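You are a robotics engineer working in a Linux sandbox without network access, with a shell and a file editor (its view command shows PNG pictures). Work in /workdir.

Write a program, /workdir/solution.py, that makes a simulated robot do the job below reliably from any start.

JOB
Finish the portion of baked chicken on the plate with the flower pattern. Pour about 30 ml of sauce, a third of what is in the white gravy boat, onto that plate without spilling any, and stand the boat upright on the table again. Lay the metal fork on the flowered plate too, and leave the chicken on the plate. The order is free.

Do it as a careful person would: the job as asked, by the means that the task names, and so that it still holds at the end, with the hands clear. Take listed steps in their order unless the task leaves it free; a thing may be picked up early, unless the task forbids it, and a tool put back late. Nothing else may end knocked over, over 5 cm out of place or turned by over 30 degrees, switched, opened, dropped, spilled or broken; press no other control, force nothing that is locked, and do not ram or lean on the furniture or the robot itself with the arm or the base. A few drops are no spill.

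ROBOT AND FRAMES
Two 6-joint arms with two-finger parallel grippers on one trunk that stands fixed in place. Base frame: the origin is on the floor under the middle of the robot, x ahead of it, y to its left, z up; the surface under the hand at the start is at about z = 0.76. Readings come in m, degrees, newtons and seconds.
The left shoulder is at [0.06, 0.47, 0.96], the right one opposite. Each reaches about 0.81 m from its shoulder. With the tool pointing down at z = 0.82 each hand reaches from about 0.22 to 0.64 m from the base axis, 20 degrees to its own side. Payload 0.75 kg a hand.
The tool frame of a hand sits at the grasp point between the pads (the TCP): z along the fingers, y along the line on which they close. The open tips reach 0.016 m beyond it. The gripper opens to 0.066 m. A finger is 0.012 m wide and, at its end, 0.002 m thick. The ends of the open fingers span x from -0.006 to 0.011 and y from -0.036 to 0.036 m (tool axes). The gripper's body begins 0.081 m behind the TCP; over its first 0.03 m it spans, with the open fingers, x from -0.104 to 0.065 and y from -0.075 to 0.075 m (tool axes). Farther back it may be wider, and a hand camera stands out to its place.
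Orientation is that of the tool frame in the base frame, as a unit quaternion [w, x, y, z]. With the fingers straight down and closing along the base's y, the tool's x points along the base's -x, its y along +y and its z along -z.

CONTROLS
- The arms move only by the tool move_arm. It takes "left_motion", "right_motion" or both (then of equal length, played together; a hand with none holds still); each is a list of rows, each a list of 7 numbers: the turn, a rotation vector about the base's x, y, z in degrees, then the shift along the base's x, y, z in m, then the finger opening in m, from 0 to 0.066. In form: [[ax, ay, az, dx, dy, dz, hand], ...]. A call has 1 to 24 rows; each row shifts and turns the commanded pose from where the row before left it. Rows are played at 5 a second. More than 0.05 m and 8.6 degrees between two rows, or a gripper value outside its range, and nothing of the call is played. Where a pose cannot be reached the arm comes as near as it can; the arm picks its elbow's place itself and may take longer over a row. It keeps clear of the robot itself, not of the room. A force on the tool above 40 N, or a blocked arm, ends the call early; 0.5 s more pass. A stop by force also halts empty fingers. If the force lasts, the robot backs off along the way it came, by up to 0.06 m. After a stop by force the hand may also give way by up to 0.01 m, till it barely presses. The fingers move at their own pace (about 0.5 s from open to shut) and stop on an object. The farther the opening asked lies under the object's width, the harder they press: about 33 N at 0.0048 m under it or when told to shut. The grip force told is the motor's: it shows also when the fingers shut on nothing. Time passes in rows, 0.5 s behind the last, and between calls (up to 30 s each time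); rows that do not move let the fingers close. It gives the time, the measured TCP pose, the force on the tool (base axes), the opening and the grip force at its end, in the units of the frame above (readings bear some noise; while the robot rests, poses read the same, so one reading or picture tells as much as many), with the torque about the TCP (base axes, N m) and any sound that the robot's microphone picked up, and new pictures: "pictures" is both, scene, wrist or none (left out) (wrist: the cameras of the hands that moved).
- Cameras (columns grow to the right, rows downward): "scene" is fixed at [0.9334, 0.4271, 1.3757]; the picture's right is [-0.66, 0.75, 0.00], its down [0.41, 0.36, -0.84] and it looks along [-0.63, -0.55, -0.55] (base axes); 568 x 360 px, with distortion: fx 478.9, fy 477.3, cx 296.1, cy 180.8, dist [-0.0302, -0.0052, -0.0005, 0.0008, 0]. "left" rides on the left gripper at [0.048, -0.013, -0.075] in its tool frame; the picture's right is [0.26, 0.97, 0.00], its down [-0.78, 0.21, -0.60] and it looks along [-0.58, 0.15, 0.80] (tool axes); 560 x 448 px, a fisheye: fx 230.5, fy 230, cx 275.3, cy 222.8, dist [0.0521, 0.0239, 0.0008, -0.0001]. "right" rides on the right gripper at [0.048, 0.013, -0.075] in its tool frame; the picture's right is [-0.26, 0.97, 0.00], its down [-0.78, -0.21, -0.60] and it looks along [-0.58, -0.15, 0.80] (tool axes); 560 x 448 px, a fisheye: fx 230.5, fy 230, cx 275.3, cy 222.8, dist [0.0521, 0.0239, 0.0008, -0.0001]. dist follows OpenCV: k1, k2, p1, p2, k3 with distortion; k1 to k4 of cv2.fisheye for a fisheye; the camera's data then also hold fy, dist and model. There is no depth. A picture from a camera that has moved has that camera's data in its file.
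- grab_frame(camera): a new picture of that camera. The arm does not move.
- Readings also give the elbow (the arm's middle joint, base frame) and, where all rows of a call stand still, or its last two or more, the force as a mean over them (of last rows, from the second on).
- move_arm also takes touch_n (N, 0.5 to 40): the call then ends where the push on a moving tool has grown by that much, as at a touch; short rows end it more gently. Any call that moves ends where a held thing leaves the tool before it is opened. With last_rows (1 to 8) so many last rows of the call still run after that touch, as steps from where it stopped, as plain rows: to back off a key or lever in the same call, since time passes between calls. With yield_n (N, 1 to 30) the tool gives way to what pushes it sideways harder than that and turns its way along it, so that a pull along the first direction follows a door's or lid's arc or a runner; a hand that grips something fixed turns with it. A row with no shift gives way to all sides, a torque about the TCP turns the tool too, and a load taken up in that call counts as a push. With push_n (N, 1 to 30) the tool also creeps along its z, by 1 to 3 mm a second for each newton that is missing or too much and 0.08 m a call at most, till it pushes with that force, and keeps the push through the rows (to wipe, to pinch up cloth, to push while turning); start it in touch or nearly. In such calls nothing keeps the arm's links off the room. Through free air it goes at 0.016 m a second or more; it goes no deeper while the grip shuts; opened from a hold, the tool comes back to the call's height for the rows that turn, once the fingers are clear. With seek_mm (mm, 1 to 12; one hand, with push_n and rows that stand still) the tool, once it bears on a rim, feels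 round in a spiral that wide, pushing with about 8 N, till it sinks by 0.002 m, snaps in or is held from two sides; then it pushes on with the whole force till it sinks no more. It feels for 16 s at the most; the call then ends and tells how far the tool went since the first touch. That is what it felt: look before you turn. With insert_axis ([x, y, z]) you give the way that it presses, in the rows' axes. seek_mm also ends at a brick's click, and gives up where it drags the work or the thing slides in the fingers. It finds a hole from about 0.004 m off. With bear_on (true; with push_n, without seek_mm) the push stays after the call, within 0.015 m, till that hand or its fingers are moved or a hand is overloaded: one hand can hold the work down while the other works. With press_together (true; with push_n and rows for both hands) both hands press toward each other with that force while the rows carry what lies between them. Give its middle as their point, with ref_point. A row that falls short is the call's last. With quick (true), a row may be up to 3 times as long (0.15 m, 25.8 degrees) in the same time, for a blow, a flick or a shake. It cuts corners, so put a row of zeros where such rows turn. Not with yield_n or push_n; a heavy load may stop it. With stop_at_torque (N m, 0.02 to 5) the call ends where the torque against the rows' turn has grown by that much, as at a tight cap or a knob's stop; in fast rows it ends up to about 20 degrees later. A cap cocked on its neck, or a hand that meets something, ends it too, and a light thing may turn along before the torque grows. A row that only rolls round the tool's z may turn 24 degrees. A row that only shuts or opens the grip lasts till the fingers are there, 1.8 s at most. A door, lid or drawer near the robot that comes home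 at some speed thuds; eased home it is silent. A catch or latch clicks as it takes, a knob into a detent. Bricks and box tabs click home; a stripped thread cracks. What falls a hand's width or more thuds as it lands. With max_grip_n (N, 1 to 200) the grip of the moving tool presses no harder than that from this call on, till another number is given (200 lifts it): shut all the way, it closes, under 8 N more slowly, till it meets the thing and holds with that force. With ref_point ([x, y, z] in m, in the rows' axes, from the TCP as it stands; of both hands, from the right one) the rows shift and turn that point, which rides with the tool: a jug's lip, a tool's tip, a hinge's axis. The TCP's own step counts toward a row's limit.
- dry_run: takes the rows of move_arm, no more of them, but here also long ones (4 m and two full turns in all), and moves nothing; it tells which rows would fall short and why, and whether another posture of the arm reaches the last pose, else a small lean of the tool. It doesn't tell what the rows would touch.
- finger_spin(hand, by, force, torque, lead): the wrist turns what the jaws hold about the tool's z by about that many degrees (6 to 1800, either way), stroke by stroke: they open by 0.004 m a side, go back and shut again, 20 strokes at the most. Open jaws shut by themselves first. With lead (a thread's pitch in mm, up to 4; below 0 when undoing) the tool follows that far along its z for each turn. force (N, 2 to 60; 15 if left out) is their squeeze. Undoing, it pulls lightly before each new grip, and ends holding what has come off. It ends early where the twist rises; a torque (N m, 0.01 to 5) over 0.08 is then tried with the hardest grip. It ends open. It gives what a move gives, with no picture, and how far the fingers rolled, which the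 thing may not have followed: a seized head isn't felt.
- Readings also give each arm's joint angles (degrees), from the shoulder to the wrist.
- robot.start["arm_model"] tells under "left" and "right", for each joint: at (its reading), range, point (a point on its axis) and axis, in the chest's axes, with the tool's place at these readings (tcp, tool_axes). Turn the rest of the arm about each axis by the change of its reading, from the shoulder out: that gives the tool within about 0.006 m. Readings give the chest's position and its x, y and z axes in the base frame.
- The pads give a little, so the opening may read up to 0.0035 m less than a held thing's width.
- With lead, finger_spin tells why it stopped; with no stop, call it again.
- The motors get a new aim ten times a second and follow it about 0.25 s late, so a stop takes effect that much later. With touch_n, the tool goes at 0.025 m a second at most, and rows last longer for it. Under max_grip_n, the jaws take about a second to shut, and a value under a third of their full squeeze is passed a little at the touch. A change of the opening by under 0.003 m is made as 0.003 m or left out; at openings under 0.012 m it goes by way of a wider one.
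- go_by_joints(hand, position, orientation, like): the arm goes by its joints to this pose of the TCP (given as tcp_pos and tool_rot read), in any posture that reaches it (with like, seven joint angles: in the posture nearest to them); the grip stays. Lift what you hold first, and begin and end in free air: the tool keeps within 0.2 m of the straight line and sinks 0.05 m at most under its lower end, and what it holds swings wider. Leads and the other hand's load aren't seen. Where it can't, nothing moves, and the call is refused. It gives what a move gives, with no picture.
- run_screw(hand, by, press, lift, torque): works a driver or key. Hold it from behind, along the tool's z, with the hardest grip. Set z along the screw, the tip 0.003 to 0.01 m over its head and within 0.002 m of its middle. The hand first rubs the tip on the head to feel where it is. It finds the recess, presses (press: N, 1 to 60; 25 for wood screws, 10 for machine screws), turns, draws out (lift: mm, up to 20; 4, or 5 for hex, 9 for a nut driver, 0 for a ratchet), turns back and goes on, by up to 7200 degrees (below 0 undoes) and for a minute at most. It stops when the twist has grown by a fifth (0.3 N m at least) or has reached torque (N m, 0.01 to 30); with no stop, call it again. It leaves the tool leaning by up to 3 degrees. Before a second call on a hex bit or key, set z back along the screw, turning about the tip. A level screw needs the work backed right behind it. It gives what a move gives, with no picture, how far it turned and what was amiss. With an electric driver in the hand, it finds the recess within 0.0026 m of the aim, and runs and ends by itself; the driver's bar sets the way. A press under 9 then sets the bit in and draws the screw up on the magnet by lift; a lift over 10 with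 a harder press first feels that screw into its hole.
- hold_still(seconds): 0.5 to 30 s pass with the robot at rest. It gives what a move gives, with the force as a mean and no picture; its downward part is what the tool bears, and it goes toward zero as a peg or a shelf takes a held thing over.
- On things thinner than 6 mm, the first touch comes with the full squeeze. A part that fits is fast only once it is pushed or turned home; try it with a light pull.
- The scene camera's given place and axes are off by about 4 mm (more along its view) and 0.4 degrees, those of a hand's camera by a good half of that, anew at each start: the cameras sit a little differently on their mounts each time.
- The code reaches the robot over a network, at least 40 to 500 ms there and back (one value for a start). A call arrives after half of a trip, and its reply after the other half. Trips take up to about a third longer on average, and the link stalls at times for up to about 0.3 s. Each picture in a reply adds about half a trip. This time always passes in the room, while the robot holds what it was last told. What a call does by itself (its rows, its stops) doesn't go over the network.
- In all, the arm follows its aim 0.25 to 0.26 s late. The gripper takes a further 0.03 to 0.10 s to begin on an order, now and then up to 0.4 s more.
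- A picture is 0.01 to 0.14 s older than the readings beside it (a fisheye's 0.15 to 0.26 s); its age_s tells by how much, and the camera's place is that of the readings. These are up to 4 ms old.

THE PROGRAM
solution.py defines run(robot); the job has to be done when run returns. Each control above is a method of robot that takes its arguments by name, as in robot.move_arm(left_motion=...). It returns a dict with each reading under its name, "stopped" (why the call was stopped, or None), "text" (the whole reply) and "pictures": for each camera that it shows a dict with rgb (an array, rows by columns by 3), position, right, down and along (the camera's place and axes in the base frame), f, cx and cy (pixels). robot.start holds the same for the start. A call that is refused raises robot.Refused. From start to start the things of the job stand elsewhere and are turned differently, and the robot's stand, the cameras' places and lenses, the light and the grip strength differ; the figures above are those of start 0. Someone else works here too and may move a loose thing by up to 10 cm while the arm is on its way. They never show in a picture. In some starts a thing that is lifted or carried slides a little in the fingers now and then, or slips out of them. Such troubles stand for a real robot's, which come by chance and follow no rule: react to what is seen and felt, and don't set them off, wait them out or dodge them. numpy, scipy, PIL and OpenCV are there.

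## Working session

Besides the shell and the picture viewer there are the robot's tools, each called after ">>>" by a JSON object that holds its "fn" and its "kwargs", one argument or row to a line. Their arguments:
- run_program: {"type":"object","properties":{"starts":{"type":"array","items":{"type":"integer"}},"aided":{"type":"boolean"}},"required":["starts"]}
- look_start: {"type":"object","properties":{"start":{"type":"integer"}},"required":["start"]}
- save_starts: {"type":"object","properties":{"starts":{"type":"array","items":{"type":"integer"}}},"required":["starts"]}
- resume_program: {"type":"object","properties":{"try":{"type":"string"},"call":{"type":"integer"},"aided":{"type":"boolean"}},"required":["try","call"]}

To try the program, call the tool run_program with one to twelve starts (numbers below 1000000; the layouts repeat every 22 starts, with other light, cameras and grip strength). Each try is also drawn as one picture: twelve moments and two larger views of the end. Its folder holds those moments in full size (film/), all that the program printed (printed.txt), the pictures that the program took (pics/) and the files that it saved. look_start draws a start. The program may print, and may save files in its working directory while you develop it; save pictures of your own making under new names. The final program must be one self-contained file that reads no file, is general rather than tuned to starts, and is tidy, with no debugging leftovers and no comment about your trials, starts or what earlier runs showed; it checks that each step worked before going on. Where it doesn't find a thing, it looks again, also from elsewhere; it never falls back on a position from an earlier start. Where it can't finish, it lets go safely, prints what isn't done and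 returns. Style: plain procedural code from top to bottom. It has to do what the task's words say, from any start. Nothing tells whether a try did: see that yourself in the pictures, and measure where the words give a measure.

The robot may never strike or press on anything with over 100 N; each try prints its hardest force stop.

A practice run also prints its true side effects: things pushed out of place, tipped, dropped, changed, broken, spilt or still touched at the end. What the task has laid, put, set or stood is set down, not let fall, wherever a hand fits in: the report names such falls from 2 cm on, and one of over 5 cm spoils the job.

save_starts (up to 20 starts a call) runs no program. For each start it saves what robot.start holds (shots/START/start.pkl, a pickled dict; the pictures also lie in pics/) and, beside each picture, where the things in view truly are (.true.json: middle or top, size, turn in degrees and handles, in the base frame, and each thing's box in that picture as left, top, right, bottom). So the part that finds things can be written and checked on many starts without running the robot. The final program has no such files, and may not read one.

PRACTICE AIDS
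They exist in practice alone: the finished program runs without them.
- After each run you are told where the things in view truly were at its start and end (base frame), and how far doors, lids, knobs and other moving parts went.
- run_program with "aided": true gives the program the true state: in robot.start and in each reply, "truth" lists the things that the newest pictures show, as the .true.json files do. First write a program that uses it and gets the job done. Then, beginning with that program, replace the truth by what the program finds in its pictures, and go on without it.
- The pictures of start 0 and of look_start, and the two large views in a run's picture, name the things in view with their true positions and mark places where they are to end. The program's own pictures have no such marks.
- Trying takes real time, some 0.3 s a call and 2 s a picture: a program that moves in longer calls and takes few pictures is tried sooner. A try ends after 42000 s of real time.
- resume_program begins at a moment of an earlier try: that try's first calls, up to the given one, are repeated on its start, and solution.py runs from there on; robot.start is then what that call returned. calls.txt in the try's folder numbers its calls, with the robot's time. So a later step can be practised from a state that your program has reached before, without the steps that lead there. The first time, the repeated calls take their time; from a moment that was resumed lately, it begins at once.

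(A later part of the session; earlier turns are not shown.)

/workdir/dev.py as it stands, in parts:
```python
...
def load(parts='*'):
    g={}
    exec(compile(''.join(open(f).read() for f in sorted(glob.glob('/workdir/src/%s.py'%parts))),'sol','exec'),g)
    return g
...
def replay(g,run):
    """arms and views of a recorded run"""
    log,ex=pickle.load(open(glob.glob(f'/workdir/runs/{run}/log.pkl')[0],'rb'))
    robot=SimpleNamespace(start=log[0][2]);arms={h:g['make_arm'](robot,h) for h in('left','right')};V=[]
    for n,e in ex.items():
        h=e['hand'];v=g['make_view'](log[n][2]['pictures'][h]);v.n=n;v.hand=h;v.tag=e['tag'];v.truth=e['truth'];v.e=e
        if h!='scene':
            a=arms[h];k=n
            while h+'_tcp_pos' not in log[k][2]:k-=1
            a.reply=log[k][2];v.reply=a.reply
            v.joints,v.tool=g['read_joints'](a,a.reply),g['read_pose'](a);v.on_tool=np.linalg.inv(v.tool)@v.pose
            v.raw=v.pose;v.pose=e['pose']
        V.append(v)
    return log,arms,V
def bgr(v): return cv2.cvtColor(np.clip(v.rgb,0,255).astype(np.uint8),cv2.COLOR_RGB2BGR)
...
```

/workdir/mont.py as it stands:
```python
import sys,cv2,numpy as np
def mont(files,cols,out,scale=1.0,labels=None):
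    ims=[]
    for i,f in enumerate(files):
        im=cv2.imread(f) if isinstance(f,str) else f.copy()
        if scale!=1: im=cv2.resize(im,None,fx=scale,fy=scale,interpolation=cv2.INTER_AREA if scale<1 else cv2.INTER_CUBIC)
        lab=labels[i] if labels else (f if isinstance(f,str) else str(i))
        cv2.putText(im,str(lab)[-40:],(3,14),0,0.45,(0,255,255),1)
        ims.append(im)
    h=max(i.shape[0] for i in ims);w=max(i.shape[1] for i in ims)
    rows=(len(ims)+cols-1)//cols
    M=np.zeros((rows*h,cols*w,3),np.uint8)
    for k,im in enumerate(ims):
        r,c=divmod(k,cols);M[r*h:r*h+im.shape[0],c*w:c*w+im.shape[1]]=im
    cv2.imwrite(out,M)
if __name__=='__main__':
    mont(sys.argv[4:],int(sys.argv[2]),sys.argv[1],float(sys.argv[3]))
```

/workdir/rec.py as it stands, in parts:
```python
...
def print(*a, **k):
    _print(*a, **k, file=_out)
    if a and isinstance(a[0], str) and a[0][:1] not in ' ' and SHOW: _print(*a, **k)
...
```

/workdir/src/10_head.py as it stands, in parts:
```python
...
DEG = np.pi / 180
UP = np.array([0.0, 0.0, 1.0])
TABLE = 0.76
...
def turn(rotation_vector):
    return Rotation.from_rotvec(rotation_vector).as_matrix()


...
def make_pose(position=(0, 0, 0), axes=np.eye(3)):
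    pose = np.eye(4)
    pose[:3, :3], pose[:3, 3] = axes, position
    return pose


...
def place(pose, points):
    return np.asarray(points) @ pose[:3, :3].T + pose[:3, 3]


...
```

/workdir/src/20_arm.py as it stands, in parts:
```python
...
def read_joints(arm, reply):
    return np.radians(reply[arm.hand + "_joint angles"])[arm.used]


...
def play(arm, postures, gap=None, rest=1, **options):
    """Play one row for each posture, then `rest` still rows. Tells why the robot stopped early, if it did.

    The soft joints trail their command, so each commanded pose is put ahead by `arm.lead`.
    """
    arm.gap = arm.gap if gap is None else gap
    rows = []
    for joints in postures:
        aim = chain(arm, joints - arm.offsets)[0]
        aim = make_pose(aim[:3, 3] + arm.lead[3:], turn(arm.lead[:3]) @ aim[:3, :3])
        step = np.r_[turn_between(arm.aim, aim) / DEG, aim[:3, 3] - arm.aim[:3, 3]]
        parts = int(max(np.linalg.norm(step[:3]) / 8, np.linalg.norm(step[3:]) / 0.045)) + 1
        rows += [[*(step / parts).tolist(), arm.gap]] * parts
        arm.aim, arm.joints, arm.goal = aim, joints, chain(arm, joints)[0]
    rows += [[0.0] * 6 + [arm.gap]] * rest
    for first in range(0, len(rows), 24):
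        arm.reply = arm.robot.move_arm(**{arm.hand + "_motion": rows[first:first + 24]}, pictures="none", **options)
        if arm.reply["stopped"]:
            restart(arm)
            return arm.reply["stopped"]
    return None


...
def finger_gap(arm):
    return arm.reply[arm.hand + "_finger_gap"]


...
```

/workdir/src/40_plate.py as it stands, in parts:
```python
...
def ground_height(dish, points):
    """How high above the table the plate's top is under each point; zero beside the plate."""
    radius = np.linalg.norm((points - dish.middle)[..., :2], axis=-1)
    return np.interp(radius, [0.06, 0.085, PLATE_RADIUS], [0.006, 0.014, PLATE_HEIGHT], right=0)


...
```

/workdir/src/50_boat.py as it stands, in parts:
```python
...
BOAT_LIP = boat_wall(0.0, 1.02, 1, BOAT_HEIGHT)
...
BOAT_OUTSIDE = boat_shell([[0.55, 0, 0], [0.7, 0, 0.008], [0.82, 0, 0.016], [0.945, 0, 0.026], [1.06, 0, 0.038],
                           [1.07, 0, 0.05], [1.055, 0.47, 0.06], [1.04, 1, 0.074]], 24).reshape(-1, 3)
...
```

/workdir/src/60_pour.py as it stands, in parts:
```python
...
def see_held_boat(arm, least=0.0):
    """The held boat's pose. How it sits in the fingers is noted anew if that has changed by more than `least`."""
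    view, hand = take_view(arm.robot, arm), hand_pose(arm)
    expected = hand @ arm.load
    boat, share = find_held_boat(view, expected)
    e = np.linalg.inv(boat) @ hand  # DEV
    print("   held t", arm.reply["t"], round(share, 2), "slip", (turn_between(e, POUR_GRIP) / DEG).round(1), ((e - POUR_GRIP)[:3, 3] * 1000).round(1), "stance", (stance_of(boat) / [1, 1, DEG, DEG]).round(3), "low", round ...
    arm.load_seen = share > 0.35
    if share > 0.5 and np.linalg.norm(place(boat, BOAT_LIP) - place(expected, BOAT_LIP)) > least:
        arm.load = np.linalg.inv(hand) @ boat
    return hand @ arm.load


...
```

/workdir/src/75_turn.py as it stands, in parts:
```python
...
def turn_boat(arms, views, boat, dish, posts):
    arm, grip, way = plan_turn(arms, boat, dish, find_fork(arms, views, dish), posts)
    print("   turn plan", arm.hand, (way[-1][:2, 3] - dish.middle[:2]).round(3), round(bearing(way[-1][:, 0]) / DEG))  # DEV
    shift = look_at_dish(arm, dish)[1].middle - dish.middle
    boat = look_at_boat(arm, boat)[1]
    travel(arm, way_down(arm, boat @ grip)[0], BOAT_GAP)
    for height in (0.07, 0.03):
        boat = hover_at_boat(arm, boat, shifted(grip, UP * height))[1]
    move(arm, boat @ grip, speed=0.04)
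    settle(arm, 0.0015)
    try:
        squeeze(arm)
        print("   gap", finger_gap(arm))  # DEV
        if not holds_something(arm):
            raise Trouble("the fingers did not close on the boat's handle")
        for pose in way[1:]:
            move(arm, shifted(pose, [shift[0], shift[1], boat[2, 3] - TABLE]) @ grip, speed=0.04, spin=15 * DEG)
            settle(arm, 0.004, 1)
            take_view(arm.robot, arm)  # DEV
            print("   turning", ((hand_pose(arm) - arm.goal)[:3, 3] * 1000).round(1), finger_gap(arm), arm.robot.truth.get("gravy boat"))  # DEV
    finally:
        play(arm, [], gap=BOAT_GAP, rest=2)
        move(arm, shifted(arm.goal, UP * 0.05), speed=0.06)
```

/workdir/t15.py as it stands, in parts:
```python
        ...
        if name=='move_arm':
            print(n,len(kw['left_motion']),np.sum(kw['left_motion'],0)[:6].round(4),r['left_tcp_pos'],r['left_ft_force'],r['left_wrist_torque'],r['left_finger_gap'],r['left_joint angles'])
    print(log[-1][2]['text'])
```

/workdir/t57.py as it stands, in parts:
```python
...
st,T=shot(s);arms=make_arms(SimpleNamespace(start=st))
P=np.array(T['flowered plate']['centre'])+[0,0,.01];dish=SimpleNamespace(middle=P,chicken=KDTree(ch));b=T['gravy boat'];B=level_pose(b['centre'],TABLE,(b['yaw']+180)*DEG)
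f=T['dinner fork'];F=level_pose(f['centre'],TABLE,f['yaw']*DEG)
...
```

```bash
cd /workdir; cat > t58.py <<'E'
from dev import *
g=load();globals().update(g)
for run in ('020_start4','020_start12','020_start3'):
    log,arms,V=replay(g,run)
    for n,(name,kw,r) in enumerate(log):
        if r.get('stopped'):
            h='left' if 'left_motion' in kw else 'right'
            print(run,n,r['t'],h,r['stopped'][:70],r.get('sound'))
            for k in range(n-3,n+2):
                nm,kw2,r2=log[k]
                if nm=='move_arm': rows=np.array(kw2.get(h+'_motion',[[0]*7]));print('   ',k,r2['t'],len(rows),rows[:,:6].sum(0).round(3),rows[-1,6].round(4),'gap',r2[h+'_finger_gap'],r2[h+'_grasp_force'],r2[h+'_ft_force'],r2[h+'_tcp_pos'],np.round(r2[h+'_joint angles']))
            print('   ',r['text'][:0],[l for l in r['text'].split('\n') if 'sound' in l or 'hear' in l])
E
python3 t58.py
```

```text
020_start4 259 504.0 right stopped in row 6 (right hand): the held thing left the tool; the comma None
    256 500.0 5 [-0.045 -0.12  -0.033  0.    -0.     0.039] 0.0 gap 0.0053 32.9 [-0.7, -2.7, -9.5] [0.3868, -0.1126, 0.7939] [ 60.  44.   0.  82. -36.  67.  69.]
    257 501.2 2 [ 1.228 -1.025  0.235  0.003  0.002  0.025] 0.0 gap 0.0053 33.0 [1.4, 4.0, -8.2] [0.3898, -0.1079, 0.8194] [ 60.  41.   0.  82. -36.  68.  68.]
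    259 504.0 22 [-2.967 -5.398 88.894  0.079  0.159  0.003] 0.0 gap 0.0 24.6 [1.6, 3.7, -0.1] [0.3833, -0.0598, 0.8221] [ 64.  40.   0.  82. -40.  59.  55.]
     []
020_start4 440 1141.7 right stopped in row 5 (right hand): the held thing left the tool; the comma None
    437 1136.9 2 [-0.17   0.083 -0.148  0.001 -0.001 -0.001] 0.024 gap 0.0236 0.0 [-4.3, -0.3, 11.0] [0.3889, -0.1403, 0.7809] [ 58.  41.   0.  91. -39.  59.  72.]
    439 1139.1 3 [0. 0. 0. 0. 0. 0.] 0.0 gap 0.0061 32.6 [-5.4, -6.1, 8.6] [0.39, -0.1415, 0.7801] [ 58.  41.   0.  91. -39.  59.  72.]
    440 1141.7 5 [-0.049 -0.14  -0.023  0.    -0.     0.039] 0.0 gap 0.0 25.9 [-3.7, -5.8, -1.1] [0.387, -0.1472, 0.7974] [ 58.  39.   0.  91. -38.  62.  69.]
     []
020_start12 214 380.0 left stopped in row 6 (left hand): the held thing left the tool; the comman None
    211 373.9 3 [0. 0. 0. 0. 0. 0.] 0.0085 gap 0.0101 3.9 [-8.6, 2.2, 2.3] [0.3411, 0.1922, 0.8724] [ 24.  16.   0. 143. 122.  54.  22.]
    212 375.9 6 [ 6.942  2.41   0.088 -0.005  0.014 -0.014] 0.0085 gap 0.0094 3.4 [8.9, -6.2, -13.6] [0.3376, 0.2038, 0.8539] [ 24.  15.   0. 143. 117.  47.  26.]
    213 377.8 6 [ 6.952  2.39   0.096 -0.004  0.011 -0.017] 0.0085 gap 0.009 2.7 [3.9, -0.1, -13.2] [0.3322, 0.2173, 0.8359] [ 24.  14.   0. 143. 112.  40.  32.]
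    214 380.0 7 [ 7.38   3.343 -0.009 -0.004  0.006 -0.025] 0.0085 gap 0.0083 20.1 [-0.2, -0.6, 1.5] [0.3296, 0.2223, 0.8227] [ 26.  14.   0. 142. 107.  34.  37.]
    215 381.3 3 [ 1.562  0.261  0.019 -0.001  0.003 -0.003] 0.0085 gap 0.0079 20.4 [1.7, -1.6, -3.0] [0.3291, 0.2243, 0.8201] [ 26.  14.   0. 142. 106.  33.  38.]
     []
020_start12 297 595.2 right stopped in row 5 (right hand): the held thing left the tool; the comma None
    294 590.7 5 [-0.033 -0.029 -0.077 -0.    -0.002 -0.025] 0.024 gap 0.0238 0.0 [0.6, 2.0, 5.6] [0.5186, -0.1508, 0.777] [37. 48.  0. 70. -8. 53. 46.]
    296 592.6 3 [0. 0. 0. 0. 0. 0.] 0.0 gap 0.0137 19.8 [-4.1, -1.6, 7.1] [0.5187, -0.151, 0.7768] [37. 48.  0. 70. -8. 53. 46.]
    297 595.2 5 [ 0.055  0.04   0.115 -0.     0.     0.039] 0.0 gap 0.0 16.1 [-6.2, -3.8, -0.1] [0.5125, -0.1559, 0.7894] [37. 47.  0. 69. -8. 58. 45.]
     []
020_start3 178 267.4 right stopped in row 6 (right hand): the force on the tool passed its limit  None
    175 261.6 2 [0. 0. 0. 0. 0. 0.] 0.024 gap 0.0239 0.1 [-1.7, -2.5, 4.2] [0.4756, 0.0824, 0.8018] [ 57.  58.   0.  56. -30.  27. -17.]
    176 263.4 6 [ 0.062  0.05   0.278 -0.001  0.001  0.05 ] 0.024 gap 0.0239 0.0 [-0.8, -1.9, -8.7] [0.4718, 0.0767, 0.8153] [ 57.  56.   0.  56. -25.  32. -23.]
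    177 265.7 8 [ 0.039 -0.043  1.548 -0.003  0.002  0.167] 0.024 gap 0.0239 0.1 [-17.6, -25.6, -7.8] [0.4744, 0.0866, 1.0069] [ 57.  49.   0.  32. -14.  58. -38.]
    178 267.4 22 [-71.404 -43.658  65.57   -0.024  -0.06    0.001] 0.066 gap 0.066 0.0 [-17.6, -27.8, -8.6] [0.4704, 0.0744, 0.9957] [ 57.  49.   0.  35. -17.  60. -60.]
    179 268.5 2 [-0.019 -0.037  0.206 -0.     0.     0.015] 0.066 gap 0.066 0.0 [-20.7, -30.9, -10.2] [0.4708, 0.0742, 1.0136] [ 57.  49.   0.  30. -16.  64. -61.]
     []
```

```bash
cd /workdir; for f in exp*.py; do echo $(stat -c %y $f | cut -c9-19) $f; done | sort > a.txt; for d in runs/0[01]*_*; do [ -f $d/log.pkl ] && echo $(stat -c %y $d/log.pkl | cut -c9-19) $d $(tail -1 $d/calls.txt | cut -c1-40); done >> a.txt; sort a.txt | tail -52; ls -l --time-style=full-iso runs/020_start3 runs/020_start3/pics | head -30; head -5 runs/020_start3/calls.txt
```

```text
30 17:56:07 runs/005_start0 30 58.3 s move_arm
30 18:16:32 exp4.py
30 18:18:49 runs/006_start0 37 73.8 s move_arm
30 18:18:52 runs/006_start12 38 77.8 s move_arm
30 18:19:03 runs/006_start9 36 89.1 s move_arm
30 18:46:43 exp5.py
30 18:48:17 runs/007_start3 22 49.8 s move_arm
30 18:49:20 runs/007_start1 50 98.4 s grab_frame
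30 18:49:37 runs/007_start9 51 114.1 s grab_frame
31 03:51:21 runs/008_start1 232 346.4 s move_arm
31 04:13:05 runs/009_start1 230 338.1 s move_arm
31 04:14:55 exp6.py
31 04:18:04 runs/010_start9 45 92.8 s move_arm
31 04:21:20 runs/010_start1 134 204.9 s move_arm
31 04:57:14 exp7.py
31 05:17:16 runs/011_start1 119 193.4 s move_arm
31 05:18:03 runs/011_start0 129 196.1 s move_arm
31 05:18:25 runs/011_start19 114 178.7 s grab_frame
31 05:21:19 runs/011_start9 125 232.1 s grab_frame
31 05:31:59 exp8.py
31 05:46:07 runs/012_start0 80 153.7 s move_arm
31 06:09:47 runs/012_start5 131 229.8 s move_arm
31 06:13:10 runs/012_start2 127 215.2 s move_arm
31 07:20:18 exp9.py
31 07:28:18 runs/013_start2 120 185.4 s move_arm
31 07:28:47 runs/013_start19 119 192.2 s move_arm
31 09:07:55 runs/013_start0 121 190.5 s move_arm
31 11:24:46 exp10.py
31 11:29:32 runs/014_start15 84 153.9 s move_arm
31 11:29:58 runs/014_start19 83 166.0 s move_arm
31 11:30:54 runs/014_start0 81 158.3 s move_arm
31 12:16:04 runs/015_start8 157 220.5 s move_arm
31 12:22:46 runs/015_start0 158 256.9 s move_arm
31 12:25:01 runs/015_start19 162 268.4 s move_arm
31 14:50:06 runs/017_start8 39 94.1 s move_arm
31 14:50:47 runs/017_start15 52 126.6 s grab_frame
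31 14:52:05 runs/017_start5 58 179.8 s move_arm
31 14:52:12 runs/017_start0 74 180.4 s move_arm
31 14:59:56 exp11.py
31 15:01:49 runs/018_start5 27 67.1 s move_arm
31 15:04:17 runs/018_start8 67 160.4 s move_arm
31 15:04:40 runs/018_start15 72 163.2 s move_arm
31 15:05:41 runs/018_start2 79 194.6 s move_arm
31 15:06:09 runs/018_start1 85 218.4 s move_arm
31 15:08:27 runs/018_start0 113 317.2 s move_arm
31 15:10:26 exp12.py
31 15:14:59 runs/019_start3 97 144.5 s move_arm
31 15:43:00 runs/019_start11 126 221.5 s move_arm
31 16:19:31 runs/019_start7 193 330.5 s move_arm
31 16:39:50 runs/019_start6 192 360.7 s move_arm
31 17:16:27 runs/019_start10 229 481.9 s move_arm
31 18:44:22 exp13.py
runs/020_start3:
total 57256
-rw-r--r-- 1 agent agent     4122 1970-01-01 00:00:00.000000000 +0000 calls.txt
drwxr-xr-x 2 agent agent     4096 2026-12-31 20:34:51.475155271 +0000 film
-rw-r--r-- 1 agent agent  1343134 1970-01-01 00:00:00.000000000 +0000 film.png
-rw-r--r-- 1 agent agent 57169427 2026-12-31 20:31:26.371147775 +0000 log.pkl
-rw-r--r-- 1 agent agent     7974 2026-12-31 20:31:26.376548666 +0000 out.txt
drwxr-xr-x 2 agent agent     4096 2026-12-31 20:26:55.893204718 +0000 pics
-rw-r--r-- 1 agent agent      261 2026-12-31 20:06:45.720984480 +0000 printed.txt
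-rw-r--r-- 1 agent agent    82329 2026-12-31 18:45:22.108700636 +0000 solution.py

runs/020_start3/pics:
total 27248
-rw-r--r-- 1 agent agent    273 1970-01-01 00:00:00.000000000 +0000 000_left.json
-rw-r--r-- 1 agent agent 363652 1970-01-01 00:00:00.000000000 +0000 000_left.png
-rw-r--r-- 1 agent agent    277 1970-01-01 00:00:00.000000000 +0000 000_right.json
-rw-r--r-- 1 agent agent 395038 1970-01-01 00:00:00.000000000 +0000 000_right.png
-rw-r--r-- 1 agent agent    279 1970-01-01 00:00:00.000000000 +0000 000_scene.json
-rw-r--r-- 1 agent agent 287741 1970-01-01 00:00:00.000000000 +0000 000_scene.png
-rw-r--r-- 1 agent agent    275 1970-01-01 00:00:00.000000000 +0000 005_left.json
-rw-r--r-- 1 agent agent 367182 1970-01-01 00:00:00.000000000 +0000 005_left.png
-rw-r--r-- 1 agent agent    273 1970-01-01 00:00:00.000000000 +0000 006_right.json
-rw-r--r-- 1 agent agent 386502 1970-01-01 00:00:00.000000000 +0000 006_right.png
-rw-r--r-- 1 agent agent    278 1970-01-01 00:00:00.000000000 +0000 007_scene.json
-rw-r--r-- 1 agent agent 274498 1970-01-01 00:00:00.000000000 +0000 007_scene.png
-rw-r--r-- 1 agent agent    274 1970-01-01 00:00:00.000000000 +0000 011_left.json
-rw-r--r-- 1 agent agent 358120 1970-01-01 00:00:00.000000000 +0000 011_left.png
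-rw-r--r-- 1 agent agent    275 1970-01-01 00:00:00.000000000 +0000 014_left.json
-rw-r--r-- 1 agent agent 357657 1970-01-01 00:00:00.000000000 +0000 014_left.png
-rw-r--r-- 1 agent agent    276 1970-01-01 00:00:00.000000000 +0000 017_left.json
1 4.4 s move_arm
2 9.8 s move_arm
3 10.7 s move_arm
4 10.8 s grab_frame
5 11.0 s grab_frame
```

```bash
cd /workdir
cat > t59.py <<'E'
from dev import *
g=load();globals().update(g)
log,arms,V=replay(g,'020_start12')
for v in V:
    if v.hand=='left' and 300<v.reply['t']<365:
        b=v.truth['gravy boat'];B=make_pose(b['centre'],turn(UP*(b['yaw']+180)*DEG)@turn([0,b['tilt']*DEG,0]))@make_pose([0,0,-.0375]);P=place(B,BOAT_OUTSIDE);pl=np.array(v.truth['flowered plate']['centre'])
        d=SimpleNamespace(middle=pl);room=P[:,2]-TABLE-ground_height(d,P);k=room.argmin()
        print(v.reply['t'],b['tilt'],'room',round(room[k],4),'r',round(np.linalg.norm((P[k]-pl)[:2]),3),'lip',(place(B,BOAT_LIP)-pl).round(3),v.reply['left_ft_force'],pl[:2])
log,arms,V=replay(g,'020_start4');I=[];L=[]
for v in V:
    if v.hand=='right' and v.reply['right_finger_gap']<.03 and v.reply['t']>400:
        I.append(bgr(v));L.append(f"{v.reply['t']} {v.truth['dinner fork']['centre'][:2]}")
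mont(I[:15],5,'v/a.png',.55,L[:15])
E
python3 t59.py
```

```text
302.5 23 room 0.0118 r 0.184 lip [-0.152 -0.013  0.051] [12.3, -3.8, -18.2] [0.54 0.05]
305.7 35 room 0.0084 r 0.192 lip [-0.153 -0.007  0.031] [6.6, -4.4, -12.2] [0.54 0.05]
311.7 22 room 0.0459 r 0.133 lip [-0.108 -0.008  0.103] [-11.1, 2.7, 3.0] [0.54 0.05]
314.1 22 room 0.046 r 0.123 lip [-0.069  0.004  0.105] [-13.6, 2.4, 0.7] [0.54 0.05]
316.6 22 room 0.0484 r 0.098 lip [-0.028  0.016  0.104] [-13.4, 2.7, 0.8] [0.54 0.05]
321.8 31 room 0.006 r 0.104 lip [-0.027  0.015  0.051] [-1.0, 1.6, -12.4] [0.54 0.05]
325.3 34 room 0.0065 r 0.107 lip [-0.028  0.015  0.048] [2.5, 1.2, -12.0] [0.54 0.05]
328.9 36 room 0.0063 r 0.109 lip [-0.028  0.017  0.046] [2.3, 0.2, -11.6] [0.54 0.05]
330.9 38 room 0.0064 r 0.111 lip [-0.027  0.019  0.043] [0.7, -0.5, -11.9] [0.54 0.05]
333.0 40 room 0.0075 r 0.114 lip [-0.029  0.02   0.042] [1.1, 1.5, -10.9] [0.54 0.05]
334.6 41 room 0.007 r 0.115 lip [-0.029  0.02   0.04 ] [1.4, 0.2, -11.2] [0.54 0.05]
336.2 42 room 0.0075 r 0.117 lip [-0.028  0.023  0.04 ] [-4.7, 0.9, -9.9] [0.54 0.05]
338.1 43 room 0.0071 r 0.118 lip [-0.029  0.024  0.038] [-4.6, 1.0, -9.2] [0.54 0.05]
340.0 44 room 0.0069 r 0.119 lip [-0.028  0.024  0.036] [0.6, 1.0, -9.7] [0.54 0.05]
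341.9 45 room 0.0077 r 0.119 lip [-0.028  0.024  0.036] [-2.4, 3.5, -8.7] [0.54 0.05]
343.7 47 room 0.0069 r 0.11 lip [-0.029  0.026  0.032] [-5.3, 1.3, -9.6] [0.54 0.05]
358.6 28 room 0.0224 r 0.117 lip [-0.035  0.028  0.074] [3.3, -1.8, 2.2] [0.54 0.05]
362.4 21 room 0.0444 r 0.131 lip [-0.073  0.013  0.106] [10.9, -3.3, -14.4] [0.54 0.05]
364.8 22 room 0.0506 r 0.133 lip [-0.111 -0.     0.105] [13.9, -3.1, -16.0] [0.54 0.05]
```

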